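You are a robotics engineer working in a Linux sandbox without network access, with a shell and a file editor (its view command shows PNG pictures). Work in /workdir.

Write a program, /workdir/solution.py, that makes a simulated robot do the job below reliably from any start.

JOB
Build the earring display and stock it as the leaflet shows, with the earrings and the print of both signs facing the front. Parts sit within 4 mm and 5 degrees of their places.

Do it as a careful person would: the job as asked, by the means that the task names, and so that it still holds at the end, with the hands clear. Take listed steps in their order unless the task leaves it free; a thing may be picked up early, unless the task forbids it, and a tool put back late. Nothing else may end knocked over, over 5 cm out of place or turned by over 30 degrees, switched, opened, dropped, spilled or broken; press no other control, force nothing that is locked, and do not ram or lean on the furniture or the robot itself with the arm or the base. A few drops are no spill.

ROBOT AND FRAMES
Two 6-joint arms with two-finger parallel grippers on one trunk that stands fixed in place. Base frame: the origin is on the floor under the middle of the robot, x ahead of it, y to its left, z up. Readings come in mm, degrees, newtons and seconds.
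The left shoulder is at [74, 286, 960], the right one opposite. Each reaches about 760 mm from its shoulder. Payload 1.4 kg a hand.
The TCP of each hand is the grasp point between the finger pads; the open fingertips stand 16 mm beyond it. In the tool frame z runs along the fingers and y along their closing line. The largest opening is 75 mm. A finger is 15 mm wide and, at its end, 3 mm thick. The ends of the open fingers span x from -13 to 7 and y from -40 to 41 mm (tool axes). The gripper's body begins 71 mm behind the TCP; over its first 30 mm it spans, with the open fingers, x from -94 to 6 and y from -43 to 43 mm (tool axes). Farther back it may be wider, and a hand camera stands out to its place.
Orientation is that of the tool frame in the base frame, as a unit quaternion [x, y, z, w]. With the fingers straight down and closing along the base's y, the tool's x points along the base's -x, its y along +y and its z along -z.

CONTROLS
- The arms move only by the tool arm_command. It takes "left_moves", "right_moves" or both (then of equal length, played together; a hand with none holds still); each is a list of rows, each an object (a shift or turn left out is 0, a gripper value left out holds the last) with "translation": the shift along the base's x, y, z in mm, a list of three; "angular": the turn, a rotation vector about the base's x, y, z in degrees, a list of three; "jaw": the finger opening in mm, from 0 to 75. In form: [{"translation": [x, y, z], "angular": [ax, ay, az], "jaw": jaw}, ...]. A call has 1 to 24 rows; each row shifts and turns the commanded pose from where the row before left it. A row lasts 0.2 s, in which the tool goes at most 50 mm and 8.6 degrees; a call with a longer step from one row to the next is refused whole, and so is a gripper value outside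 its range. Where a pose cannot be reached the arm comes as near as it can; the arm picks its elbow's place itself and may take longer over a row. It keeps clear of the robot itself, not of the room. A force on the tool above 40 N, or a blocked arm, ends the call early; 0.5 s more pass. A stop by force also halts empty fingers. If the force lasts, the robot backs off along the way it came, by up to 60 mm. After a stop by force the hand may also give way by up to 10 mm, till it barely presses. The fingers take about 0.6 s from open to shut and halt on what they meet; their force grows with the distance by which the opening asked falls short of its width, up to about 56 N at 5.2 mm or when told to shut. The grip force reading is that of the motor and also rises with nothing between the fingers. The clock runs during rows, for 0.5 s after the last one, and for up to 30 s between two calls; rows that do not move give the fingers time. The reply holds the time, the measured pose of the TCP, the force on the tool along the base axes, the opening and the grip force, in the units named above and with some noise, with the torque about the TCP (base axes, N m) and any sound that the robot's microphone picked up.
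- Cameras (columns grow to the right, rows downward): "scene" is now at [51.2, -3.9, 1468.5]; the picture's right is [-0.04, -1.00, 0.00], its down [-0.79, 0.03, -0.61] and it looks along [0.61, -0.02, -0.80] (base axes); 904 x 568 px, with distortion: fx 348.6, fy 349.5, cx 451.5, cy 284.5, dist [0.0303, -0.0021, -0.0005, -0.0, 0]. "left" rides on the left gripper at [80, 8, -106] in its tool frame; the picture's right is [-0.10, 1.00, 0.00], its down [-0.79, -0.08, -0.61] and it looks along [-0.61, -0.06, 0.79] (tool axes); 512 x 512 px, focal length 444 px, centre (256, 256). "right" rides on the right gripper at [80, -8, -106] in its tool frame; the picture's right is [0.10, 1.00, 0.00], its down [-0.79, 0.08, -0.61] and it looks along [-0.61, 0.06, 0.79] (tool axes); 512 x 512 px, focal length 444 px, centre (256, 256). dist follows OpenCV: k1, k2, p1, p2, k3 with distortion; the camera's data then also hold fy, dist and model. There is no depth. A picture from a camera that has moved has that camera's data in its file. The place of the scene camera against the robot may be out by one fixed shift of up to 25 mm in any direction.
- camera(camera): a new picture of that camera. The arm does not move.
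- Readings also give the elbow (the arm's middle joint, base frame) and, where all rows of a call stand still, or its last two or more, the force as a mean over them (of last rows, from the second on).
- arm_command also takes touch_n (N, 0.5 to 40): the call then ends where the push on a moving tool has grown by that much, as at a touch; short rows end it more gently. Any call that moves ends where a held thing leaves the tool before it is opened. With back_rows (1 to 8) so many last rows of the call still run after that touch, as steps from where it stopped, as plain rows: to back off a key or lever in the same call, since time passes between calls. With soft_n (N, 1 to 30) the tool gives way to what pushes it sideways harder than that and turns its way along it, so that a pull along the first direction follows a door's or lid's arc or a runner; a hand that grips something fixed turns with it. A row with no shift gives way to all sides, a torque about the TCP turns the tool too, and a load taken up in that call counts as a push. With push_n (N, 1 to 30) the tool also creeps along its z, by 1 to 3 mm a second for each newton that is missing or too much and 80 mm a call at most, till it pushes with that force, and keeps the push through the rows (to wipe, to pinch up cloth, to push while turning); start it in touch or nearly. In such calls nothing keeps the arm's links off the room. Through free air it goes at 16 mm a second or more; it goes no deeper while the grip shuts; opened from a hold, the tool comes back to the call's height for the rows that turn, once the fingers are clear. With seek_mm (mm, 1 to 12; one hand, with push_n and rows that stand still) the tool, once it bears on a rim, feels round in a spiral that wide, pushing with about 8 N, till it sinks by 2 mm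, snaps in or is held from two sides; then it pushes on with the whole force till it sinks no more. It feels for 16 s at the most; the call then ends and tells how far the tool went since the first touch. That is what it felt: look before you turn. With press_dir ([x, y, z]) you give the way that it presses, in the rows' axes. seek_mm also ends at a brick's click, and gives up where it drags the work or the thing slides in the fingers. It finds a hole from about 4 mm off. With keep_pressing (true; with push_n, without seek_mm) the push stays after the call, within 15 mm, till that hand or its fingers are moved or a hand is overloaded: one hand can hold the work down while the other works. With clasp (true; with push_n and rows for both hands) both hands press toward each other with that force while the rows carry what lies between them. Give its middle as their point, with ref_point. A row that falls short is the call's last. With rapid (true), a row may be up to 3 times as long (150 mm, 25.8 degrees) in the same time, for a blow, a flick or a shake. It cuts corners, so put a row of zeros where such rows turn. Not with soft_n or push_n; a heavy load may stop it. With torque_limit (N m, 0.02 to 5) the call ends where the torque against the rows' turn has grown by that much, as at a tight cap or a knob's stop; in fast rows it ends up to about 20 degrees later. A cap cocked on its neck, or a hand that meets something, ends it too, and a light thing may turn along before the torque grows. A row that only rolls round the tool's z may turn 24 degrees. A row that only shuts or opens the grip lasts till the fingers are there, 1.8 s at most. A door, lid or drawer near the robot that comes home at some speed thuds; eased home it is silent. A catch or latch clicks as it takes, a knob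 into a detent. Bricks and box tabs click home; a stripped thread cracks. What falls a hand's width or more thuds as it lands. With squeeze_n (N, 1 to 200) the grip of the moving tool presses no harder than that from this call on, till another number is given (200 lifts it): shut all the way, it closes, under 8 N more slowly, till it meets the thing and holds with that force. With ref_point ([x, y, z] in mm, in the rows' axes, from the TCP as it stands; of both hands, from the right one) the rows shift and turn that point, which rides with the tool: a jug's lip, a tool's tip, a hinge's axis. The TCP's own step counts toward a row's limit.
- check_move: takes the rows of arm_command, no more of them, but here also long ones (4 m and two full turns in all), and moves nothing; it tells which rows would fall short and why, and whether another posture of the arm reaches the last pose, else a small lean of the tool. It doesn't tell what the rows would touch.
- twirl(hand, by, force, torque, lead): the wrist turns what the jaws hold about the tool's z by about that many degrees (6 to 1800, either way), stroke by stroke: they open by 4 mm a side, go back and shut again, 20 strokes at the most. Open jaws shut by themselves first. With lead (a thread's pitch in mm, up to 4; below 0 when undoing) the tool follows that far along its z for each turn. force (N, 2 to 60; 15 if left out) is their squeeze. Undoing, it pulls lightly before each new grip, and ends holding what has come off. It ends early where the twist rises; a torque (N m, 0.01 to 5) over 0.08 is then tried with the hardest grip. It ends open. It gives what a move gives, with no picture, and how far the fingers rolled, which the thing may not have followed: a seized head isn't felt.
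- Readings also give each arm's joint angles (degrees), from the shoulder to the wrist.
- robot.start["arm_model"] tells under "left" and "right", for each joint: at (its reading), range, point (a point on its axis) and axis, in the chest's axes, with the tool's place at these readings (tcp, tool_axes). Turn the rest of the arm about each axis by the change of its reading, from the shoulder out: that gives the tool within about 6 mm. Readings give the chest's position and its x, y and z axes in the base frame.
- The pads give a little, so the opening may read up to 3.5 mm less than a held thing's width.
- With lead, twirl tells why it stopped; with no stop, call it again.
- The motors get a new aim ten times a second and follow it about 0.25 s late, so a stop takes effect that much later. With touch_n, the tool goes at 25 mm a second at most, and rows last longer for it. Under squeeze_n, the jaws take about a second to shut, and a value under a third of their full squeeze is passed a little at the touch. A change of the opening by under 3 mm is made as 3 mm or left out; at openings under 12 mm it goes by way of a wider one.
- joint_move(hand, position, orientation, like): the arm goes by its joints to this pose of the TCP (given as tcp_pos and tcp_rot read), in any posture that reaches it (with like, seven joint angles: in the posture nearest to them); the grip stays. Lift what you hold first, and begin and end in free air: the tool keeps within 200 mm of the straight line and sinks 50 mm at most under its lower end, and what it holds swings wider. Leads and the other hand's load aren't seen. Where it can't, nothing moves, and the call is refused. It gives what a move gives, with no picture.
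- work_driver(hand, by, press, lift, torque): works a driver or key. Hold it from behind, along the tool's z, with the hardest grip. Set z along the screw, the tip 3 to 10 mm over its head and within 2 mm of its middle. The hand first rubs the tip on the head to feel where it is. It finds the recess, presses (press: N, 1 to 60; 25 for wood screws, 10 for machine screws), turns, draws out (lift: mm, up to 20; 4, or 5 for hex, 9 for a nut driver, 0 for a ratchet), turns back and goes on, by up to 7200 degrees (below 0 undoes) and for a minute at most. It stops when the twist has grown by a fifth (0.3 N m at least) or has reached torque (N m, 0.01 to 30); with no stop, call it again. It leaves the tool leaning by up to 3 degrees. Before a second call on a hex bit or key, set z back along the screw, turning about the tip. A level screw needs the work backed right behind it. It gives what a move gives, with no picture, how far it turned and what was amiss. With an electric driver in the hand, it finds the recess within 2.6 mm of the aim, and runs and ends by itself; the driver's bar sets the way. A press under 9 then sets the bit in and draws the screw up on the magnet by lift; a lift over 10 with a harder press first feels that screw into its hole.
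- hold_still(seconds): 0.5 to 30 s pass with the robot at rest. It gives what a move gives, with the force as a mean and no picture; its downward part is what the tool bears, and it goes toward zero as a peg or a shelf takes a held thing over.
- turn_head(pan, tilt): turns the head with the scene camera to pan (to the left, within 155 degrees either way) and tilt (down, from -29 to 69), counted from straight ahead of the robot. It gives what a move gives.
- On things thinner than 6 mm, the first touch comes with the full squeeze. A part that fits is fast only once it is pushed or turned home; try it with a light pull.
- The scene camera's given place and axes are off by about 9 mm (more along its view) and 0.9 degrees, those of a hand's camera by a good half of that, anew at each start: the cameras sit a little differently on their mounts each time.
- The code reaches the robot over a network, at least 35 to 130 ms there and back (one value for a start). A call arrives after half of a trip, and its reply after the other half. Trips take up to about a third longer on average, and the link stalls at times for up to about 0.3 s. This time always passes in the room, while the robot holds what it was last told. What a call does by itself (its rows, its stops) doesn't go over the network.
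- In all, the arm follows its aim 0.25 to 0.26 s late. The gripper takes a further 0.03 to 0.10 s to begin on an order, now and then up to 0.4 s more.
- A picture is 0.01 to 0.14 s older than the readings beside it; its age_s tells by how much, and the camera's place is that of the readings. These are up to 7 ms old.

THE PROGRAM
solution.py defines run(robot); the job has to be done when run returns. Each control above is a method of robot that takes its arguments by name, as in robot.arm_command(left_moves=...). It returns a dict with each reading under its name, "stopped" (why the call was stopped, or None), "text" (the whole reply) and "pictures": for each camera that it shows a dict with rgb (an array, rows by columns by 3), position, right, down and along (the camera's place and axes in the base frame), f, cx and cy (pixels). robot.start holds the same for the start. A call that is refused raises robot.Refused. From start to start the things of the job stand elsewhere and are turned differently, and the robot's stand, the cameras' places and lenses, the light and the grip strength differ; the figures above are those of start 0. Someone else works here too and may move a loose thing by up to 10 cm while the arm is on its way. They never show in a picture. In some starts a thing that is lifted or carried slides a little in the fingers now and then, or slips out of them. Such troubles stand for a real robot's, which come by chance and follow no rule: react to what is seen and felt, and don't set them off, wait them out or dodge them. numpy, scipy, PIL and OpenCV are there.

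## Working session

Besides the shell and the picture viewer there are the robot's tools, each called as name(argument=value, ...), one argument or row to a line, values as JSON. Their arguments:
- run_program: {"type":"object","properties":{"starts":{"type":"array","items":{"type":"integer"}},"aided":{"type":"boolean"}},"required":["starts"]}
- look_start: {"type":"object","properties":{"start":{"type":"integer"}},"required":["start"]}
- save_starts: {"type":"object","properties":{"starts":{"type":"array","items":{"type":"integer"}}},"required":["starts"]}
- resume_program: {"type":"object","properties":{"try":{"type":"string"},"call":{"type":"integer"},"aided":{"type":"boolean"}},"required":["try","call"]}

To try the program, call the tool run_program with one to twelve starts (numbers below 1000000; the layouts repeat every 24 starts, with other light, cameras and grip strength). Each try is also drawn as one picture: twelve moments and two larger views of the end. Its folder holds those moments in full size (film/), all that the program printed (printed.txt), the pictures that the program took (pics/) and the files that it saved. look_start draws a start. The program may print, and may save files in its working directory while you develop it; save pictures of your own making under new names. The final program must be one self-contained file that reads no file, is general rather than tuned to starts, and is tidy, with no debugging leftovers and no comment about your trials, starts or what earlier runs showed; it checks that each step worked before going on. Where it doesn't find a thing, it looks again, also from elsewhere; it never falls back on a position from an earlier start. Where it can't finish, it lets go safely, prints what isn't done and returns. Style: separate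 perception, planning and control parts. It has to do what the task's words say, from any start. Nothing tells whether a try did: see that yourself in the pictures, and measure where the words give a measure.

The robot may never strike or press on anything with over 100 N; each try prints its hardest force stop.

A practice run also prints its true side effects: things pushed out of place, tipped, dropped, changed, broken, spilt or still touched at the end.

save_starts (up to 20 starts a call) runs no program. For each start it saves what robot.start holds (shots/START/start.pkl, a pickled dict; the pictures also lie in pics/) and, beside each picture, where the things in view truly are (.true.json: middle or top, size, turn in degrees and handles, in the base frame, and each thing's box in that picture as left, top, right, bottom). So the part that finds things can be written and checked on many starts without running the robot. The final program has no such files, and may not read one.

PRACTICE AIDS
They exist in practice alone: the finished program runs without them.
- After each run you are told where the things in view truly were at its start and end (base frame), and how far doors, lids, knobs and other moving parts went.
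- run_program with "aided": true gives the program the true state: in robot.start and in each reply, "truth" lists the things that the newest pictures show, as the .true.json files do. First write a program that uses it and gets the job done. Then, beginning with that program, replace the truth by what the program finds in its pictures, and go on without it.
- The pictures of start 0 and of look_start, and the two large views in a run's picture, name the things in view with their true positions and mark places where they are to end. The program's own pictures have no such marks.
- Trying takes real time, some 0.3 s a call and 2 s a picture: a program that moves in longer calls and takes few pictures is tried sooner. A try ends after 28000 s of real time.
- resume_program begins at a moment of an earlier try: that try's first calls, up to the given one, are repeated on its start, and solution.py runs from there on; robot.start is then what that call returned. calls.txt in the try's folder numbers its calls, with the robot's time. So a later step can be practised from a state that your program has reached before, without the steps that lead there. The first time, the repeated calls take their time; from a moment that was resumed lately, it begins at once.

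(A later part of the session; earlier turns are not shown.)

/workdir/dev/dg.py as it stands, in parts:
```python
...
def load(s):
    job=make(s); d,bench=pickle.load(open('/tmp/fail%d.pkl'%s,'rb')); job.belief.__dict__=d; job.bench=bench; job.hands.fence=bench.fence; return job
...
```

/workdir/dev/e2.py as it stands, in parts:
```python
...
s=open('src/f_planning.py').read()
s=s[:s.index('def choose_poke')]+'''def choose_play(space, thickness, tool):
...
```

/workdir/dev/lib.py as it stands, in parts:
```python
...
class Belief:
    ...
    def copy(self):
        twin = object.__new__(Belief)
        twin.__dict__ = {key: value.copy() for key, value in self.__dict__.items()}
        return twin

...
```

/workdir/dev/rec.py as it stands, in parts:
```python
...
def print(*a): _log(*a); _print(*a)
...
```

run_program(
  starts=[240,241,242,243,244,245,246,247,248,249,250,251],
  aided=false,
)

```text
start 240: the program ran to its end; ended at 2138 s after 1353 calls; force stops 0; side effects: none; picture: runs/042_start240/film.png
truly, at the start (base frame, mm): display base middle [657.0, -45.0, 750.0], turned -87.0 degrees; stepped side middle [728.0, 256.0, 851.0], turned -72.0 degrees; stepped side middle [754.0, 180.0, 851.0], turned -72.0 degrees; display shelf middle [418.0, 306.0, 746.0], turned 78.0 degrees; display shelf middle [544.0, 216.0, 746.0], turned -108.0 degrees; display shelf middle [437.0, 17.0, 746.0], turned -98.0 degrees; pink earring card middle [491.0, -348.0, 774.0], turned -87.0 degrees; teal earring card middle [418.0, -265.0, 774.0], turned -87.0 degrees; white earring card middle [495.0, -435.0, 774.0], turned -87.0 degrees; pink earring card middle [425.0, -438.0, 774.0], turned -87.0 degrees; teal earring card middle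 [488.0, -261.0, 774.0], turned -87.0 degrees; white earring card middle [422.0, -352.0, 774.0], turned -87.0 degrees; header sign middle [633.0, -342.0, 766.0], turned -87.0 degrees; price sign middle [563.0, -345.0, 765.0], turned -87.0 degrees; candle lid middle [500.0, 485.0, 748.0], turned -90.0 degrees; candle lid middle [500.0, 570.0, 748.0], turned -90.0 degrees
truly, at the end (base frame, mm): display base middle [429.0, -5.0, 750.0], turned -94.0 degrees; stepped side middle [452.0, 79.0, 855.0], turned -94.0 degrees; stepped side middle [439.0, -91.0, 855.0], turned -94.0 degrees; display shelf middle [478.0, -8.0, 870.0], turned -94.0 degrees; display shelf middle [394.0, -3.0, 786.0], turned -95.0 degrees; display shelf middle [436.0, -5.0, 828.0], turned -94.0 degrees; pink earring card middle [394.0, 34.0, 813.0], turned -95.0 degrees; teal earring card middle [479.0, 28.0, 897.0], turned -94.0 degrees; white earring card middle [436.0, 31.0, 855.0], turned -94.0 degrees; pink earring card middle [432.0, -43.0, 855.0], turned -94.0 degrees; teal earring card middle [389.0, -40.0, 813.0], turned -95.0 degrees; white earring card middle [474.0, -45.0, 897.0], turned -94.0 degrees; header sign middle [507.0, -11.0, 958.0], turned -94.0 degrees; price sign middle [349.0, 1.0, 769.0], turned -95.0 degrees; card rest middle [530.0, -342.0, 749.0], turned -87.0 degrees; candle lid middle [500.0, 485.0, 748.0], turned -90.0 degrees
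truly, parts that move: floor fan vanes turns from 0 (shut) to 180 (open) degrees: 0 at the start, 0 to 0 on the way, 0 at the end
Trying again: the card 5 does not go home.

start 241: the program ran to its end; ended at 2510 s after 1573 calls; force stops 0; side effects: none; picture: runs/042_start241/film.png
truly, at the start (base frame, mm): display base middle [640.0, -36.0, 750.0], turned -109.0 degrees; stepped side middle [654.0, 284.0, 851.0], turned -70.0 degrees; stepped side middle [681.0, 209.0, 851.0], turned -70.0 degrees; display shelf middle [441.0, 259.0, 746.0], turned -92.0 degrees; display shelf middle [513.0, 332.0, 746.0], turned 84.0 degrees; display shelf middle [423.0, -11.0, 746.0], turned -82.0 degrees; pink earring card middle [541.0, -329.0, 774.0], turned -88.0 degrees; teal earring card middle [469.0, -244.0, 774.0], turned -88.0 degrees; white earring card middle [544.0, -416.0, 774.0], turned -88.0 degrees; pink earring card middle [474.0, -418.0, 774.0], turned -88.0 degrees; teal earring card middle [539.0, -242.0, 774.0], turned -88.0 degrees; white earring card middle [471.0, -331.0, 774.0], turned -88.0 degrees; header sign middle [683.0, -325.0, 766.0], turned -88.0 degrees; price sign middle [613.0, -327.0, 765.0], turned -88.0 degrees; candle lid middle [500.0, 485.0, 748.0], turned -90.0 degrees; candle lid middle [500.0, 570.0, 748.0], turned -90.0 degrees
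truly, at the end (base frame, mm): display base middle [418.0, -43.0, 750.0], turned -88.0 degrees; stepped side middle [433.0, 42.0, 855.0], turned -88.0 degrees; stepped side middle [438.0, -128.0, 855.0], turned -88.0 degrees; display shelf middle [426.0, -43.0, 828.0], turned -88.0 degrees; display shelf middle [384.0, -45.0, 786.0], turned -88.0 degrees; display shelf middle [468.0, -42.0, 870.0], turned -88.0 degrees; pink earring card middle [379.0, -9.0, 813.0], turned -88.0 degrees; teal earring card middle [465.0, -5.0, 897.0], turned -88.0 degrees; white earring card middle [423.0, -7.0, 855.0], turned -88.0 degrees; pink earring card middle [424.0, -81.0, 855.0], turned -88.0 degrees; teal earring card middle [383.0, -82.0, 813.0], turned -88.0 degrees; white earring card middle [466.0, -80.0, 897.0], turned -88.0 degrees; header sign middle [497.0, -40.0, 958.0], turned -88.0 degrees; price sign middle [338.0, -46.0, 769.0], turned -89.0 degrees; candle lid middle [500.0, 485.0, 748.0], turned -90.0 degrees; candle lid middle [500.0, 570.0, 748.0], turned -90.0 degrees
truly, parts that move: floor fan vanes turns from 0 (shut) to 180 (open) degrees: 0 at the start, 0 to 0 on the way, 0 at the end
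Trying again: some cards keep leaning.

start 242: the program ran to its end; ended at 691 s after 449 calls; force stops 0; side effects: none; picture: runs/042_start242/film.png
truly, at the start (base frame, mm): display base middle [637.0, 60.0, 750.0], turned 107.0 degrees; stepped side middle [698.0, 326.0, 851.0], turned -93.0 degrees; stepped side middle [693.0, 246.0, 851.0], turned -93.0 degrees; display shelf middle [447.0, 363.0, 746.0], turned -90.0 degrees; display shelf middle [648.0, 431.0, 746.0], turned 160.0 degrees; display shelf middle [469.0, 74.0, 746.0], turned -89.0 degrees; pink earring card middle [494.0, -245.0, 774.0], turned -92.0 degrees; teal earring card middle [427.0, -155.0, 774.0], turned -92.0 degrees; white earring card middle [490.0, -331.0, 774.0], turned -92.0 degrees; pink earring card middle [420.0, -329.0, 774.0], turned -92.0 degrees; teal earring card middle [497.0, -158.0, 774.0], turned -92.0 degrees; white earring card middle [424.0, -242.0, 774.0], turned -92.0 degrees; header sign middle [635.0, -250.0, 766.0], turned -92.0 degrees; price sign middle [565.0, -247.0, 765.0], turned -92.0 degrees; floor fan vanes middle [537.0, -616.0, 990.0], turned to 0.0 degrees (shut 0.0, open 180.0); candle lid middle [500.0, 585.0, 748.0], turned -90.0 degrees
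truly, at the end (base frame, mm): display base middle [383.0, 201.0, 750.0], turned 75.0 degrees; stepped side middle [344.0, 123.0, 856.0], turned 75.0 degrees; stepped side middle [388.0, 288.0, 856.0], turned 75.0 degrees; display shelf middle [339.0, 213.0, 876.0], turned -103.0 degrees; display shelf middle [417.0, 192.0, 786.0], turned -105.0 degrees; display shelf middle [376.0, 203.0, 828.0], turned 75.0 degrees; pink earring card middle [494.0, -245.0, 774.0], turned -92.0 degrees; teal earring card middle [427.0, -156.0, 774.0], turned -92.0 degrees; white earring card middle [490.0, -332.0, 774.0], turned -92.0 degrees; pink earring card middle [420.0, -329.0, 774.0], turned -92.0 degrees; teal earring card middle [497.0, -158.0, 774.0], turned -92.0 degrees; white earring card middle [424.0, -243.0, 774.0], turned -92.0 degrees; header sign middle [635.0, -250.0, 766.0], turned -92.0 degrees; price sign middle [565.0, -248.0, 765.0], turned -92.0 degrees; floor fan vanes middle [537.0, -616.0, 990.0], turned to 0.0 degrees (shut 0.0, open 180.0); card rest middle [530.0, -246.0, 749.0], turned -92.0 degrees
truly, parts that move: floor fan vanes turns from 0 (shut) to 180 (open) degrees: 0 at the start, 0 to 0 on the way, 0 at the end
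Trying again: the base has slipped out of the hand.
Trying again: a pose is out of reach.
Trying again: no free way for the left arm.
Trying again: a pose is out of reach.
Trying again: no free way for the left arm.
Giving up: no free way for the left arm.  Not done: shelf 2, card 1, card 2, card 3, card 4, card 5, card 6, price, header, card rest, upright cards.
While clearing the hands: no free way for the left arm.
While clearing the hands: stopped in row 16 (left hand): the held thing left the tool; the commanded pose is now the measured one.
The shelf 2 has slipped out of the hand.

start 243: the program ran to its end; ended at 2182 s after 1352 calls; force stops 2, the hardest at 40 N; side effects: none; picture: runs/042_start243/film.png
truly, at the start (base frame, mm): display base middle [666.0, -39.0, 750.0], turned 88.0 degrees; stepped side middle [650.0, 225.0, 851.0], turned -89.0 degrees; stepped side middle [652.0, 145.0, 851.0], turned -89.0 degrees; display shelf middle [491.0, 283.0, 746.0], turned -76.0 degrees; display shelf middle [506.0, -35.0, 746.0], turned -92.0 degrees; display shelf middle [433.0, -50.0, 746.0], turned -95.0 degrees; pink earring card middle [494.0, -328.0, 774.0], turned -90.0 degrees; teal earring card middle [425.0, -241.0, 774.0], turned -90.0 degrees; white earring card middle [494.0, -415.0, 774.0], turned -90.0 degrees; pink earring card middle [424.0, -415.0, 774.0], turned -90.0 degrees; teal earring card middle [495.0, -241.0, 774.0], turned -90.0 degrees; white earring card middle [424.0, -328.0, 774.0], turned -90.0 degrees; header sign middle [636.0, -329.0, 766.0], turned -90.0 degrees; price sign middle [566.0, -329.0, 765.0], turned -90.0 degrees; floor fan vanes middle [537.0, -716.0, 990.0], turned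 to 0.0 degrees (shut 0.0, open 180.0); card rest middle [531.0, -329.0, 749.0], turned -90.0 degrees
truly, at the end (base frame, mm): display base middle [425.0, -57.0, 750.0], turned -90.0 degrees; stepped side middle [443.0, 28.0, 855.0], turned -90.0 degrees; stepped side middle [441.0, -142.0, 855.0], turned -90.0 degrees; display shelf middle [432.0, -57.0, 828.0], turned -91.0 degrees; display shelf middle [390.0, -57.0, 786.0], turned -91.0 degrees; display shelf middle [474.0, -57.0, 870.0], turned 90.0 degrees; pink earring card middle [388.0, -21.0, 813.0], turned -91.0 degrees; teal earring card middle [472.0, -21.0, 897.0], turned -90.0 degrees; white earring card middle [429.0, -21.0, 855.0], turned -91.0 degrees; pink earring card middle [428.0, -95.0, 855.0], turned -91.0 degrees; teal earring card middle [388.0, -95.0, 813.0], turned -91.0 degrees; white earring card middle [472.0, -94.0, 897.0], turned -90.0 degrees; header sign middle [504.0, -58.0, 958.0], turned -90.0 degrees; price sign middle [345.0, -57.0, 769.0], turned -91.0 degrees; candle lid middle [500.0, 485.0, 748.0], turned -90.0 degrees; card rest middle [530.0, -324.0, 749.0], turned -89.0 degrees
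truly, parts that move: floor fan vanes turns from 0 (shut) to 180 (open) degrees: 0 at the start, 0 to 0 on the way, 0 at the end
Trying again: stopped in row 9 (left hand): the force on the tool passed its limit at 40 N (the readings are from after the stop); the commanded pose is now the measured one.
Trying again: the shelf 3 is not seen over its place.
Trying again: stopped in row 11 (right hand): the force on the tool passed its limit at 40 N (the readings are from after the stop); the commanded pose is now the measured one.

start 244: the program ran to its end; ended at 1886 s after 1340 calls; force stops 0; side effects: none; picture: runs/042_start244/film.png
truly, at the start (base frame, mm): display base middle [550.0, -24.0, 750.0], turned -92.0 degrees; stepped side middle [619.0, 245.0, 851.0], turned -82.0 degrees; stepped side middle [630.0, 165.0, 851.0], turned -82.0 degrees; display shelf middle [376.0, 219.0, 746.0], turned -101.0 degrees; display shelf middle [495.0, 230.0, 746.0], turned -93.0 degrees; display shelf middle [385.0, -39.0, 746.0], turned -91.0 degrees; pink earring card middle [526.0, -326.0, 774.0], turned -78.0 degrees; teal earring card middle [440.0, -255.0, 774.0], turned -78.0 degrees; white earring card middle [543.0, -412.0, 774.0], turned -78.0 degrees; pink earring card middle [475.0, -426.0, 774.0], turned -78.0 degrees; teal earring card middle [508.0, -241.0, 774.0], turned -78.0 degrees; white earring card middle [457.0, -341.0, 774.0], turned -78.0 degrees; header sign middle [665.0, -298.0, 766.0], turned -78.0 degrees; price sign middle [596.0, -312.0, 765.0], turned -78.0 degrees; card rest middle [562.0, -319.0, 749.0], turned -78.0 degrees
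truly, at the end (base frame, mm): display base middle [376.0, -50.0, 750.0], turned -93.0 degrees; stepped side middle [397.0, 34.0, 855.0], turned -93.0 degrees; stepped side middle [387.0, -136.0, 855.0], turned -93.0 degrees; display shelf middle [424.0, -53.0, 870.0], turned -93.0 degrees; display shelf middle [340.0, -48.0, 786.0], turned -94.0 degrees; display shelf middle [383.0, -51.0, 828.0], turned -93.0 degrees; pink earring card middle [340.0, -12.0, 813.0], turned -94.0 degrees; teal earring card middle [423.0, -16.0, 897.0], turned -93.0 degrees; white earring card middle [382.0, -14.0, 855.0], turned -93.0 degrees; pink earring card middle [377.0, -87.0, 855.0], turned -93.0 degrees; teal earring card middle [336.0, -86.0, 813.0], turned -94.0 degrees; white earring card middle [420.0, -89.0, 897.0], turned -93.0 degrees; header sign middle [454.0, -54.0, 958.0], turned -93.0 degrees; price sign middle [296.0, -45.0, 769.0], turned -93.0 degrees; candle lid middle [450.0, 485.0, 748.0], turned -90.0 degrees; candle lid middle [450.0, 570.0, 748.0], turned -90.0 degrees
truly, parts that move: floor fan vanes turns from 0 (shut) to 180 (open) degrees: 0 at the start, 0 to 0 on the way, 0 at the end
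Trying again: the base is not where it was.
Trying again: the price is not seen over its place.

start 245: the program ran to its end; ended at 3805 s after 2492 calls; force stops 0; side effects: none; picture: runs/042_start245/film.png
truly, at the start (base frame, mm): display base middle [607.0, 66.0, 750.0], turned 180.0 degrees; stepped side middle [606.0, 314.0, 851.0], turned -75.0 degrees; stepped side middle [626.0, 237.0, 851.0], turned -75.0 degrees; display shelf middle [372.0, 290.0, 746.0], turned -91.0 degrees; display shelf middle [444.0, 155.0, 746.0], turned -89.0 degrees; display shelf middle [359.0, 6.0, 746.0], turned 78.0 degrees; pink earring card middle [519.0, -259.0, 774.0], turned -99.0 degrees; teal earring card middle [464.0, -162.0, 774.0], turned -99.0 degrees; white earring card middle [505.0, -345.0, 774.0], turned -99.0 degrees; pink earring card middle [436.0, -334.0, 774.0], turned -99.0 degrees; teal earring card middle [533.0, -173.0, 774.0], turned -99.0 degrees; white earring card middle [450.0, -248.0, 774.0], turned -99.0 degrees; header sign middle [659.0, -282.0, 766.0], turned -99.0 degrees; price sign middle [590.0, -271.0, 765.0], turned -99.0 degrees; floor fan vanes middle [487.0, -666.0, 990.0], turned to 0.0 degrees (shut 0.0, open 180.0); card rest middle [555.0, -265.0, 749.0], turned -99.0 degrees
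truly, at the end (base frame, mm): display base middle [391.0, 47.0, 750.0], turned -91.0 degrees; stepped side middle [408.0, 132.0, 855.0], turned -91.0 degrees; stepped side middle [407.0, -38.0, 855.0], turned -91.0 degrees; display shelf middle [398.0, 47.0, 828.0], turned -90.0 degrees; display shelf middle [355.0, 47.0, 786.0], turned -90.0 degrees; display shelf middle [440.0, 46.0, 870.0], turned -90.0 degrees; pink earring card middle [354.0, 84.0, 813.0], turned -90.0 degrees; teal earring card middle [438.0, 83.0, 897.0], turned -90.0 degrees; white earring card middle [395.0, 83.0, 855.0], turned -90.0 degrees; pink earring card middle [395.0, 10.0, 855.0], turned -90.0 degrees; teal earring card middle [354.0, 11.0, 813.0], turned -90.0 degrees; white earring card middle [437.0, 10.0, 897.0], turned -90.0 degrees; header sign middle [469.0, 46.0, 958.0], turned -91.0 degrees; price sign middle [311.0, 48.0, 769.0], turned -91.0 degrees; candle lid middle [450.0, 535.0, 748.0], turned -90.0 degrees; candle lid middle [450.0, 620.0, 748.0], turned -90.0 degrees
truly, parts that move: floor fan vanes turns from 0 (shut) to 180 (open) degrees: 0 at the start, 0 to 0 on the way, 0 at the end
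Trying again: the shelf 3 is not where it was.
Trying again: some cards keep leaning.

start 246: the program ran to its end; ended at 2014 s after 1260 calls; force stops 0; side effects: none; picture: runs/042_start246/film.png
truly, at the start (base frame, mm): display base middle [577.0, -61.0, 750.0], turned -94.0 degrees; stepped side middle [661.0, 235.0, 851.0], turned -108.0 degrees; stepped side middle [635.0, 159.0, 851.0], turned -108.0 degrees; display shelf middle [371.0, 299.0, 746.0], turned 87.0 degrees; display shelf middle [475.0, 239.0, 746.0], turned -74.0 degrees; display shelf middle [360.0, 9.0, 746.0], turned -89.0 degrees; pink earring card middle [513.0, -340.0, 774.0], turned -88.0 degrees; teal earring card middle [441.0, -255.0, 774.0], turned -88.0 degrees; white earring card middle [516.0, -427.0, 774.0], turned -88.0 degrees; pink earring card middle [446.0, -429.0, 774.0], turned -88.0 degrees; teal earring card middle [511.0, -253.0, 774.0], turned -88.0 degrees; white earring card middle [443.0, -342.0, 774.0], turned -88.0 degrees; header sign middle [655.0, -336.0, 766.0], turned -88.0 degrees; price sign middle [585.0, -338.0, 765.0], turned -88.0 degrees; floor fan vanes middle [487.0, -716.0, 990.0], turned to 0.0 degrees (shut 0.0, open 180.0); card rest middle [550.0, -339.0, 749.0], turned -88.0 degrees
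truly, at the end (base frame, mm): display base middle [389.0, -52.0, 750.0], turned -89.0 degrees; stepped side middle [405.0, 34.0, 855.0], turned -89.0 degrees; stepped side middle [407.0, -137.0, 855.0], turned -89.0 degrees; display shelf middle [396.0, -51.0, 828.0], turned -89.0 degrees; display shelf middle [353.0, -53.0, 786.0], turned -89.0 degrees; display shelf middle [438.0, -50.0, 870.0], turned 91.0 degrees; pink earring card middle [350.0, -16.0, 813.0], turned -89.0 degrees; teal earring card middle [435.0, -14.0, 897.0], turned -89.0 degrees; white earring card middle [393.0, -14.0, 855.0], turned -89.0 degrees; pink earring card middle [394.0, -88.0, 855.0], turned -89.0 degrees; teal earring card middle [352.0, -90.0, 813.0], turned -89.0 degrees; white earring card middle [436.0, -88.0, 897.0], turned -89.0 degrees; header sign middle [468.0, -50.0, 958.0], turned -89.0 degrees; price sign middle [309.0, -54.0, 769.0], turned -90.0 degrees; candle lid middle [450.0, 485.0, 748.0], turned -90.0 degrees; candle lid middle [450.0, 570.0, 748.0], turned -90.0 degrees
truly, parts that move: floor fan vanes turns from 0 (shut) to 180 (open) degrees: 0 at the start, 0 to 0 on the way, 0 at the end
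Trying again: stopped in row 4 (left hand): the held thing left the tool; the commanded pose is now the measured one.
The shelf 3 has slipped out of the hand.
Trying again: stopped in row 5 (left hand): the held thing left the tool; the commanded pose is now the measured one.
The shelf 3 has slipped out of the hand.

start 247: the program ran to its end; ended at 2859 s after 1787 calls; force stops 0; side effects: none; picture: runs/042_start247/film.png
truly, at the start (base frame, mm): display base middle [574.0, -43.0, 750.0], turned 19.0 degrees; stepped side middle [612.0, 253.0, 851.0], turned -79.0 degrees; stepped side middle [627.0, 175.0, 851.0], turned -79.0 degrees; display shelf middle [384.0, 216.0, 746.0], turned -97.0 degrees; display shelf middle [474.0, 218.0, 746.0], turned -88.0 degrees; display shelf middle [374.0, -56.0, 746.0], turned -93.0 degrees; pink earring card middle [508.0, -333.0, 774.0], turned -86.0 degrees; teal earring card middle [433.0, -251.0, 774.0], turned -86.0 degrees; white earring card middle [514.0, -420.0, 774.0], turned -86.0 degrees; pink earring card middle [444.0, -425.0, 774.0], turned -86.0 degrees; teal earring card middle [503.0, -247.0, 774.0], turned -86.0 degrees; white earring card middle [438.0, -338.0, 774.0], turned -86.0 degrees; header sign middle [650.0, -325.0, 766.0], turned -86.0 degrees; price sign middle [580.0, -329.0, 765.0], turned -86.0 degrees; floor fan vanes middle [487.0, -716.0, 990.0], turned to 0.0 degrees (shut 0.0, open 180.0)
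truly, at the end (base frame, mm): display base middle [394.0, -48.0, 750.0], turned -88.0 degrees; stepped side middle [408.0, 38.0, 855.0], turned -89.0 degrees; stepped side middle [412.0, -132.0, 855.0], turned -89.0 degrees; display shelf middle [443.0, -47.0, 870.0], turned -89.0 degrees; display shelf middle [358.0, -49.0, 786.0], turned -89.0 degrees; display shelf middle [401.0, -48.0, 828.0], turned -89.0 degrees; pink earring card middle [356.0, -13.0, 813.0], turned -89.0 degrees; teal earring card middle [439.0, -10.0, 897.0], turned -89.0 degrees; white earring card middle [398.0, -11.0, 855.0], turned -89.0 degrees; pink earring card middle [400.0, -85.0, 855.0], turned -89.0 degrees; teal earring card middle [357.0, -87.0, 813.0], turned -89.0 degrees; white earring card middle [441.0, -85.0, 897.0], turned -89.0 degrees; header sign middle [472.0, -45.0, 958.0], turned -89.0 degrees; price sign middle [314.0, -50.0, 769.0], turned -89.0 degrees; candle lid middle [450.0, 485.0, 748.0], turned -90.0 degrees; candle lid middle [450.0, 570.0, 748.0], turned -90.0 degrees
truly, parts that move: floor fan vanes turns from 0 (shut) to 180 (open) degrees: 0 at the start, 0 to 0 on the way, 0 at the end
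Trying again: some cards keep leaning.

start 248: the program ran to its end; ended at 2009 s after 1312 calls; force stops 0; side effects: none; picture: runs/042_start248/film.png
truly, at the start (base frame, mm): display base middle [619.0, 39.0, 750.0], turned -86.0 degrees; stepped side middle [755.0, 333.0, 851.0], turned -109.0 degrees; stepped side middle [730.0, 257.0, 851.0], turned -109.0 degrees; display shelf middle [428.0, 265.0, 746.0], turned -88.0 degrees; display shelf middle [567.0, 359.0, 746.0], turned -84.0 degrees; display shelf middle [428.0, 23.0, 746.0], turned 88.0 degrees; pink earring card middle [525.0, -232.0, 774.0], turned -90.0 degrees; teal earring card middle [456.0, -145.0, 774.0], turned -90.0 degrees; white earring card middle [525.0, -319.0, 774.0], turned -90.0 degrees; pink earring card middle [455.0, -319.0, 774.0], turned -90.0 degrees; teal earring card middle [526.0, -145.0, 774.0], turned -90.0 degrees; white earring card middle [455.0, -232.0, 774.0], turned -90.0 degrees; header sign middle [667.0, -233.0, 766.0], turned -90.0 degrees; price sign middle [597.0, -232.0, 765.0], turned -90.0 degrees; floor fan vanes middle [537.0, -616.0, 990.0], turned to 0.0 degrees (shut 0.0, open 180.0)
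truly, at the end (base frame, mm): display base middle [414.0, 50.0, 750.0], turned -94.0 degrees; stepped side middle [437.0, 133.0, 855.0], turned -94.0 degrees; stepped side middle [425.0, -36.0, 855.0], turned -94.0 degrees; display shelf middle [463.0, 46.0, 870.0], turned 86.0 degrees; display shelf middle [379.0, 52.0, 786.0], turned -94.0 degrees; display shelf middle [420.0, 49.0, 828.0], turned -94.0 degrees; pink earring card middle [378.0, 88.0, 813.0], turned -94.0 degrees; teal earring card middle [462.0, 84.0, 897.0], turned -94.0 degrees; white earring card middle [420.0, 86.0, 855.0], turned -94.0 degrees; pink earring card middle [417.0, 12.0, 855.0], turned -94.0 degrees; teal earring card middle [373.0, 15.0, 813.0], turned -94.0 degrees; white earring card middle [457.0, 10.0, 897.0], turned -94.0 degrees; header sign middle [492.0, 45.0, 958.0], turned -94.0 degrees; price sign middle [334.0, 54.0, 769.0], turned -94.0 degrees; floor fan vanes middle [537.0, -616.0, 990.0], turned to 0.0 degrees (shut 0.0, open 180.0); candle lid middle [500.0, 585.0, 748.0], turned -90.0 degrees
truly, parts that move: floor fan vanes turns from 0 (shut) to 180 (open) degrees: 0 at the start, 0 to 0 on the way, 0 at the end
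Trying again: the base is not where it was.

start 249: the program ran to its end; ended at 910 s after 558 calls; force stops 0; side effects: ed white is still touched; ed shelf is still touched; picture: runs/042_start249/film.png
truly, at the start (base frame, mm): display base middle [611.0, 41.0, 750.0], turned -94.0 degrees; stepped side middle [631.0, 335.0, 851.0], turned -82.0 degrees; display shelf middle [433.0, 280.0, 746.0], turned -96.0 degrees; display shelf middle [503.0, 332.0, 746.0], turned -88.0 degrees; display shelf middle [439.0, 12.0, 746.0], turned -106.0 degrees; pink earring card middle [519.0, -250.0, 774.0], turned -88.0 degrees; teal earring card middle [445.0, -166.0, 774.0], turned -88.0 degrees; white earring card middle [523.0, -337.0, 774.0], turned -88.0 degrees; pink earring card middle [453.0, -340.0, 774.0], turned -88.0 degrees; teal earring card middle [515.0, -163.0, 774.0], turned -88.0 degrees; white earring card middle [449.0, -253.0, 774.0], turned -88.0 degrees; header sign middle [660.0, -245.0, 766.0], turned -88.0 degrees; price sign middle [590.0, -247.0, 765.0], turned -88.0 degrees; floor fan vanes middle [537.0, -616.0, 990.0], turned to 0.0 degrees (shut 0.0, open 180.0); slotted rest middle [637.0, 295.0, 747.0], turned -82.0 degrees
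truly, at the end (base frame, mm): display base middle [408.0, 18.0, 750.0], turned -90.0 degrees; stepped side middle [425.0, 104.0, 856.0], turned -90.0 degrees; stepped side middle [425.0, -66.0, 856.0], turned -90.0 degrees; display shelf middle [458.0, 20.0, 870.0], turned -90.0 degrees; display shelf middle [373.0, 18.0, 786.0], turned 90.0 degrees; display shelf middle [415.0, 19.0, 828.0], turned 90.0 degrees; pink earring card middle [409.0, -256.0, 774.0], turned -88.0 degrees; teal earring card middle [460.0, 56.0, 897.0], turned -90.0 degrees; white earring card middle [432.0, 40.0, 841.0], turned -90.0 degrees; pink earring card middle [416.0, -18.0, 855.0], turned -90.0 degrees; white earring card middle [453.0, -18.0, 897.0], turned -90.0 degrees; header sign middle [552.0, -249.0, 766.0], turned -88.0 degrees; price sign middle [482.0, -252.0, 765.0], turned -88.0 degrees; card rest middle [447.0, -254.0, 749.0], turned -88.0 degrees; slotted rest middle [635.0, 296.0, 747.0], turned -82.0 degrees; candle lid middle [500.0, 585.0, 748.0], turned -90.0 degrees
truly, parts that move: floor fan vanes turns from 0 (shut) to 180 (open) degrees: 0 at the start, 0 to 0 on the way, 0 at the end
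Trying again: the card 6 does not go home.
Trying again: the card 6 does not catch.
Trying again: no free way for the right arm.
Trying again: no free way for the right arm.
Giving up: no free way for the right arm.  Not done: card 4, card 5, card 6, price, header, card rest, upright cards.
While clearing the hands: no free way for the right arm.
While clearing the hands: no free way for the right arm.
While clearing the hands: no free way for the right arm.

start 250: the program ran to its end; ended at 2182 s after 1384 calls; force stops 0; side effects: none; picture: runs/042_start250/film.png
truly, at the start (base frame, mm): display base middle [549.0, 95.0, 750.0], turned -82.0 degrees; stepped side middle [666.0, 392.0, 851.0], turned -104.0 degrees; stepped side middle [647.0, 315.0, 851.0], turned -104.0 degrees; display shelf middle [394.0, 329.0, 746.0], turned -92.0 degrees; display shelf middle [455.0, 407.0, 746.0], turned -93.0 degrees; display shelf middle [380.0, 85.0, 746.0], turned -92.0 degrees; pink earring card middle [497.0, -190.0, 774.0], turned -89.0 degrees; teal earring card middle [425.0, -105.0, 774.0], turned -89.0 degrees; white earring card middle [499.0, -277.0, 774.0], turned -89.0 degrees; pink earring card middle [429.0, -279.0, 774.0], turned -89.0 degrees; teal earring card middle [495.0, -104.0, 774.0], turned -89.0 degrees; white earring card middle [427.0, -192.0, 774.0], turned -89.0 degrees; header sign middle [638.0, -187.0, 766.0], turned -89.0 degrees; price sign middle [568.0, -189.0, 765.0], turned -89.0 degrees; floor fan vanes middle [487.0, -566.0, 990.0], turned to 0.0 degrees (shut 0.0, open 180.0); card rest middle [533.0, -190.0, 749.0], turned -89.0 degrees
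truly, at the end (base frame, mm): display base middle [377.0, 79.0, 750.0], turned -90.0 degrees; stepped side middle [394.0, 164.0, 855.0], turned -91.0 degrees; stepped side middle [394.0, -6.0, 855.0], turned -90.0 degrees; display shelf middle [426.0, 79.0, 870.0], turned 90.0 degrees; display shelf middle [384.0, 79.0, 828.0], turned 90.0 degrees; display shelf middle [342.0, 79.0, 786.0], turned -90.0 degrees; pink earring card middle [339.0, 115.0, 813.0], turned -90.0 degrees; teal earring card middle [425.0, 115.0, 897.0], turned -90.0 degrees; white earring card middle [381.0, 117.0, 855.0], turned -90.0 degrees; pink earring card middle [381.0, 42.0, 855.0], turned -90.0 degrees; teal earring card middle [340.0, 41.0, 813.0], turned -90.0 degrees; white earring card middle [424.0, 42.0, 897.0], turned -90.0 degrees; header sign middle [456.0, 79.0, 958.0], turned -90.0 degrees; price sign middle [297.0, 79.0, 769.0], turned -91.0 degrees; floor fan vanes middle [487.0, -566.0, 990.0], turned to 0.0 degrees (shut 0.0, open 180.0); candle lid middle [450.0, 635.0, 748.0], turned -90.0 degrees
truly, parts that move: floor fan vanes turns from 0 (shut) to 180 (open) degrees: 0 at the start, 0 to 0 on the way, 0 at the end

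start 251: the program ran to its end; ended at 2681 s after 1676 calls; force stops 0; side effects: none; picture: runs/042_start251/film.png
truly, at the start (base frame, mm): display base middle [609.0, -53.0, 750.0], turned -82.0 degrees; stepped side middle [699.0, 220.0, 851.0], turned -89.0 degrees; stepped side middle [701.0, 140.0, 851.0], turned -89.0 degrees; display shelf middle [387.0, 233.0, 746.0], turned -97.0 degrees; display shelf middle [544.0, 257.0, 746.0], turned -81.0 degrees; display shelf middle [409.0, -29.0, 746.0], turned -72.0 degrees; pink earring card middle [529.0, -336.0, 774.0], turned -87.0 degrees; teal earring card middle [454.0, -253.0, 774.0], turned -87.0 degrees; white earring card middle [534.0, -423.0, 774.0], turned -87.0 degrees; pink earring card middle [464.0, -427.0, 774.0], turned -87.0 degrees; teal earring card middle [524.0, -249.0, 774.0], turned -87.0 degrees; white earring card middle [459.0, -340.0, 774.0], turned -87.0 degrees; header sign middle [670.0, -328.0, 766.0], turned -87.0 degrees; price sign middle [600.0, -332.0, 765.0], turned -87.0 degrees; card rest middle [565.0, -334.0, 749.0], turned -87.0 degrees; floor fan vanes middle [487.0, -716.0, 990.0], turned to 0.0 degrees (shut 0.0, open 180.0)
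truly, at the end (base frame, mm): display base middle [398.0, -25.0, 750.0], turned -91.0 degrees; stepped side middle [418.0, 59.0, 855.0], turned -91.0 degrees; stepped side middle [413.0, -111.0, 855.0], turned -92.0 degrees; display shelf middle [448.0, -26.0, 870.0], turned -92.0 degrees; display shelf middle [363.0, -24.0, 786.0], turned -92.0 degrees; display shelf middle [406.0, -25.0, 828.0], turned 88.0 degrees; pink earring card middle [362.0, 13.0, 813.0], turned -92.0 degrees; teal earring card middle [447.0, 11.0, 897.0], turned -92.0 degrees; white earring card middle [405.0, 11.0, 855.0], turned -92.0 degrees; pink earring card middle [403.0, -62.0, 855.0], turned -92.0 degrees; teal earring card middle [360.0, -60.0, 813.0], turned -92.0 degrees; white earring card middle [445.0, -63.0, 897.0], turned -92.0 degrees; header sign middle [477.0, -27.0, 958.0], turned -92.0 degrees; price sign middle [318.0, -23.0, 769.0], turned -92.0 degrees; candle lid middle [450.0, 485.0, 748.0], turned -90.0 degrees; candle lid middle [450.0, 570.0, 748.0], turned -90.0 degrees
truly, parts that move: floor fan vanes turns from 0 (shut) to 180 (open) degrees: 0 at the start, 0 to 0 on the way, 0 at the end
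```

```bash
cd /workdir/runs; ls 042_start242 042_start242/pics | head -60; wc -l 042_start242/calls.txt; grep -n "turn_head" 042_start242/calls.txt; grep -n "turn_head" 042_start249/calls.txt
```

```text
042_start242:
calls.txt
film
film.png
pics
printed.txt
solution.py

042_start242/pics:
000_left.json
000_left.png
000_right.json
000_right.png
000_scene.json
000_scene.png
005_scene.json
005_scene.png
009_left.json
009_left.png
011_left.json
011_left.png
013_left.json
013_left.png
014_left.json
014_left.png
020_right.json
020_right.png
022_right.json
022_right.png
024_right.json
024_right.png
025_right.json
025_right.png
033_left.json
033_left.png
038_left.json
038_left.png
042_left.json
042_left.png
046_left.json
046_left.png
056_left.json
056_left.png
060_left.json
060_left.png
063_left.json
063_left.png
068_left.json
068_left.png
071_left.json
071_left.png
073_left.json
073_left.png
077_left.json
077_left.png
082_left.json
082_left.png
086_left.json
086_left.png
089_left.json
449 042_start242/calls.txt
3:3 5.5 s turn_head
150:150 239.1 s turn_head
3:3 6.6 s turn_head
483:483 688.8 s turn_head
```

View /workdir/runs/042_start242/film.png

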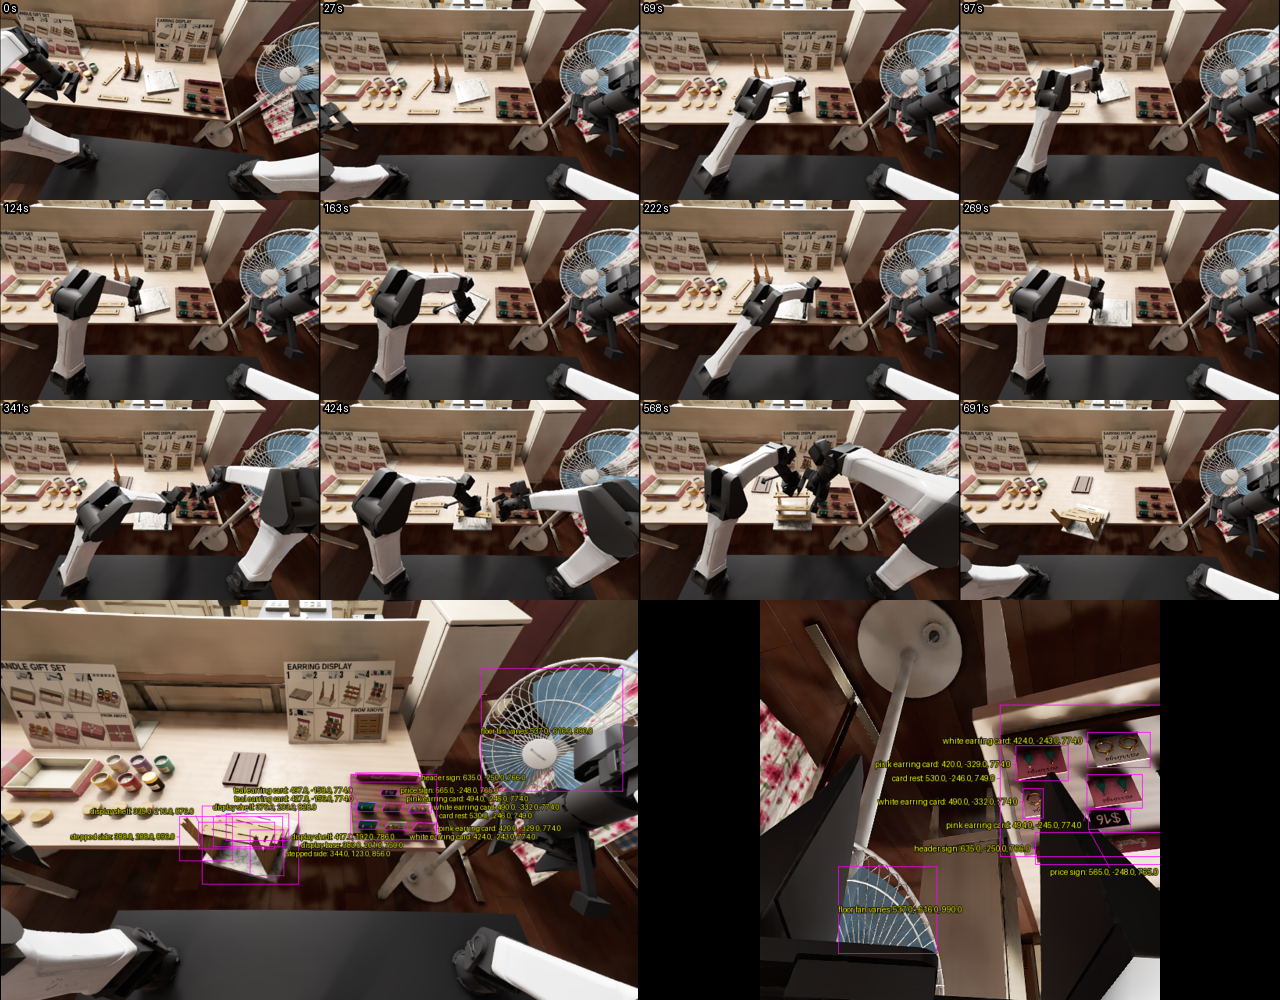

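```bash
cd /workdir/runs; sed -n 385,449p 042_start242/calls.txt | awk '{printf "%s ",$0; if(NR%4==0)print ""}'; echo; ls 042_start242/pics/*.png | tail -32 | xargs -n1 basename | tr '\n' ' '; cat 042_start242/pics/$(ls 042_start242/pics | grep json | tail -1); ls 042_start242/film
```

```text
385 548.8 s camera 386 550.4 s arm_command 387 551.2 s arm_command 388 553.1 s arm_command 
389 553.2 s camera 390 559.6 s arm_command 391 564.0 s arm_command 392 567.8 s arm_command 
393 567.8 s camera 394 567.9 s camera 395 572.3 s arm_command 396 572.4 s camera 
397 572.4 s camera 398 574.5 s arm_command 399 574.5 s camera 400 574.6 s camera 
401 576.4 s arm_command 402 578.1 s arm_command 403 578.2 s camera 404 578.3 s camera 
405 580.4 s arm_command 406 580.4 s camera 407 580.5 s camera 408 583.6 s arm_command 
409 583.7 s camera 410 583.8 s camera 411 585.0 s arm_command 412 585.1 s camera 
413 585.1 s camera 414 587.2 s arm_command 415 587.3 s camera 416 587.4 s camera 
417 590.5 s arm_command 418 590.6 s camera 419 590.6 s camera 420 593.7 s arm_command 
421 593.8 s camera 422 593.9 s camera 423 597.3 s arm_command 424 599.1 s arm_command 
425 599.2 s camera 426 599.2 s camera 427 601.3 s arm_command 428 601.4 s camera 
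429 601.5 s camera 430 604.9 s arm_command 431 604.9 s camera 432 605.0 s camera 
433 608.0 s arm_command 434 608.8 s arm_command 435 610.0 s arm_command 436 622.1 s arm_command 
437 623.0 s arm_command 438 623.8 s arm_command 439 625.3 s arm_command 440 635.6 s arm_command 
441 637.0 s arm_command 442 648.2 s arm_command 443 649.7 s arm_command 444 675.8 s arm_command 
445 682.2 s arm_command 446 686.2 s arm_command 447 687.0 s arm_command 448 687.9 s arm_command 
449 690.7 s arm_command 
409_left.png 410_right.png 415_left.png 420_left.png 425_left.png 429_left.png 434_left.png 435_right.png 437_left.png 438_right.png 440_left.png 441_right.png 444_left.png 445_right.png 447_left.png 448_right.png 450_left.png 451_right.png 453_left.png 454_right.png 456_left.png 457_right.png 459_left.png 460_right.png 462_left.png 463_right.png 467_left.png 468_right.png 470_left.png 471_right.png 473_left.png 474_right.png {"position": [266.8, -51.0, 1094.4], "right": [0.1768, 0.9119, 0.3707], "down": [0.6145, -0.3964, 0.6821], "along": [0.7689, 0.1071, -0.6304], "f": 444.4, "cx": 256.0, "cy": 256.0, "age_s": 0.05}00_0s.png
01_27s.png
02_69s.png
03_97s.png
04_124s.png
05_163s.png
06_222s.png
07_269s.png
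08_341s.png
09_424s.png
10_568s.png
11_691s.png
```

View /workdir/runs/042_start249/film.png

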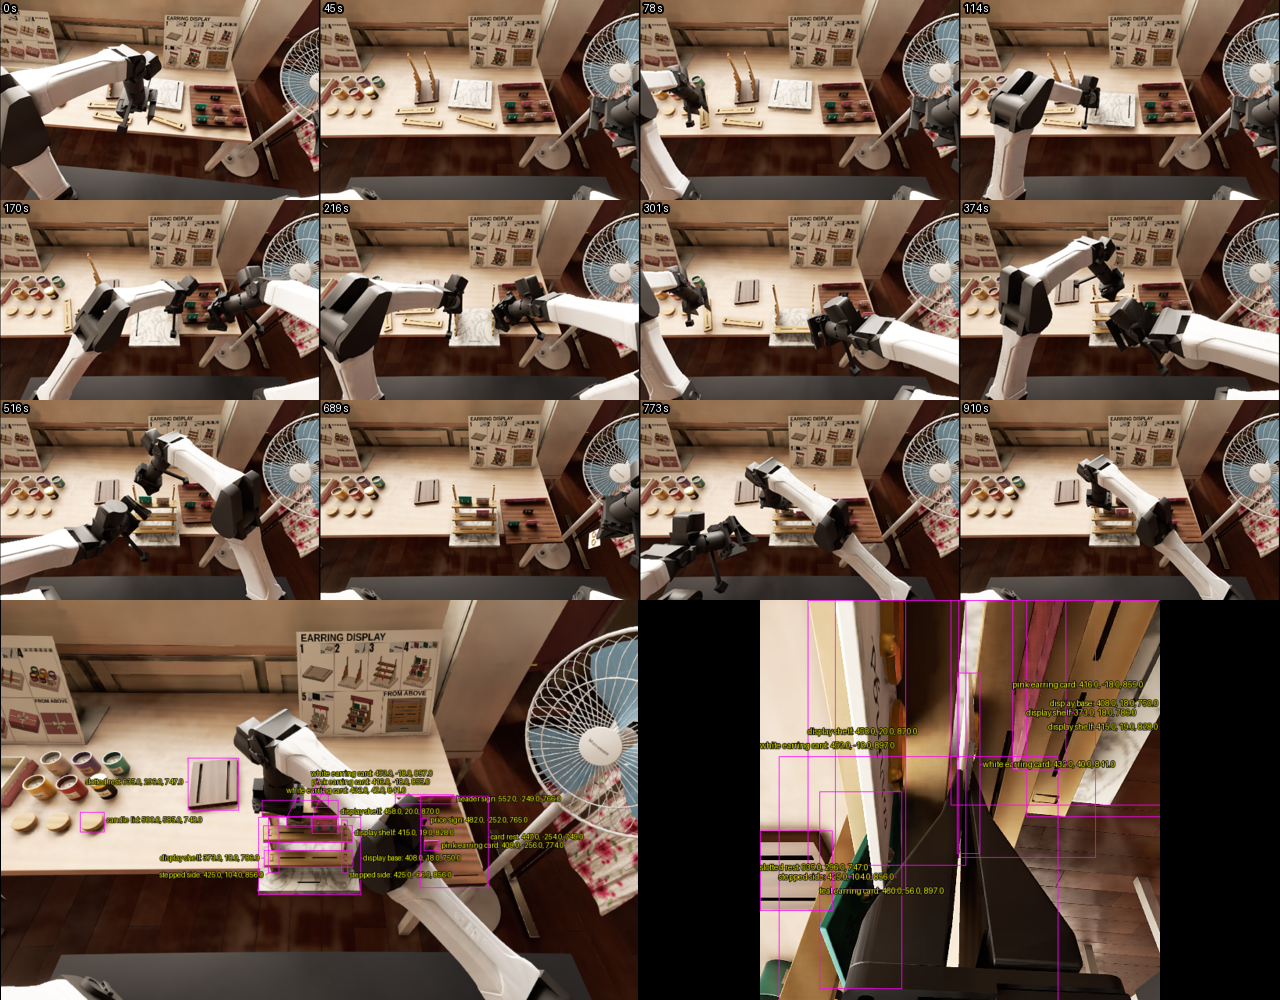

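```bash
cd /workdir/dev; cat > sheet2.py <<'E'
import sys,glob,json,numpy as np,cv2
run,lo,hi=sys.argv[1],int(sys.argv[2]),int(sys.argv[3]); cams=sys.argv[4] if len(sys.argv)>4 else ''; cols=int(sys.argv[5]) if len(sys.argv)>5 else 6; sz=int(sys.argv[6]) if len(sys.argv)>6 else 320
ims=[]
for f in sorted(glob.glob('../runs/%s/pics/*.png'%run),key=lambda f:int(f.split('/')[-1].split('_')[0])):
    n,c=f.split('/')[-1][:-4].split('_')
    if lo<=int(n)<=hi and c!='scene' and (cams in ('','both') or c==cams):
        im=cv2.resize(cv2.imread(f)[::-1,::-1],(sz,sz),interpolation=cv2.INTER_AREA).copy(); j=json.load(open(f[:-4]+'.json'))
        cv2.putText(im,'%s %s %s'%(n,c[0],[round(v) for v in j['position']]),(3,12),0,.42,(0,255,255),1); ims.append(im)
ims+=[ims[0]*0]*(-len(ims)%cols)
cv2.imwrite('/tmp/s.png',np.vstack([np.hstack(ims[i:i+cols]) for i in range(0,len(ims),cols)])); print(len(ims))
E
python3 sheet2.py 042_start242 434 474 right 5 400
```

```text
15
```

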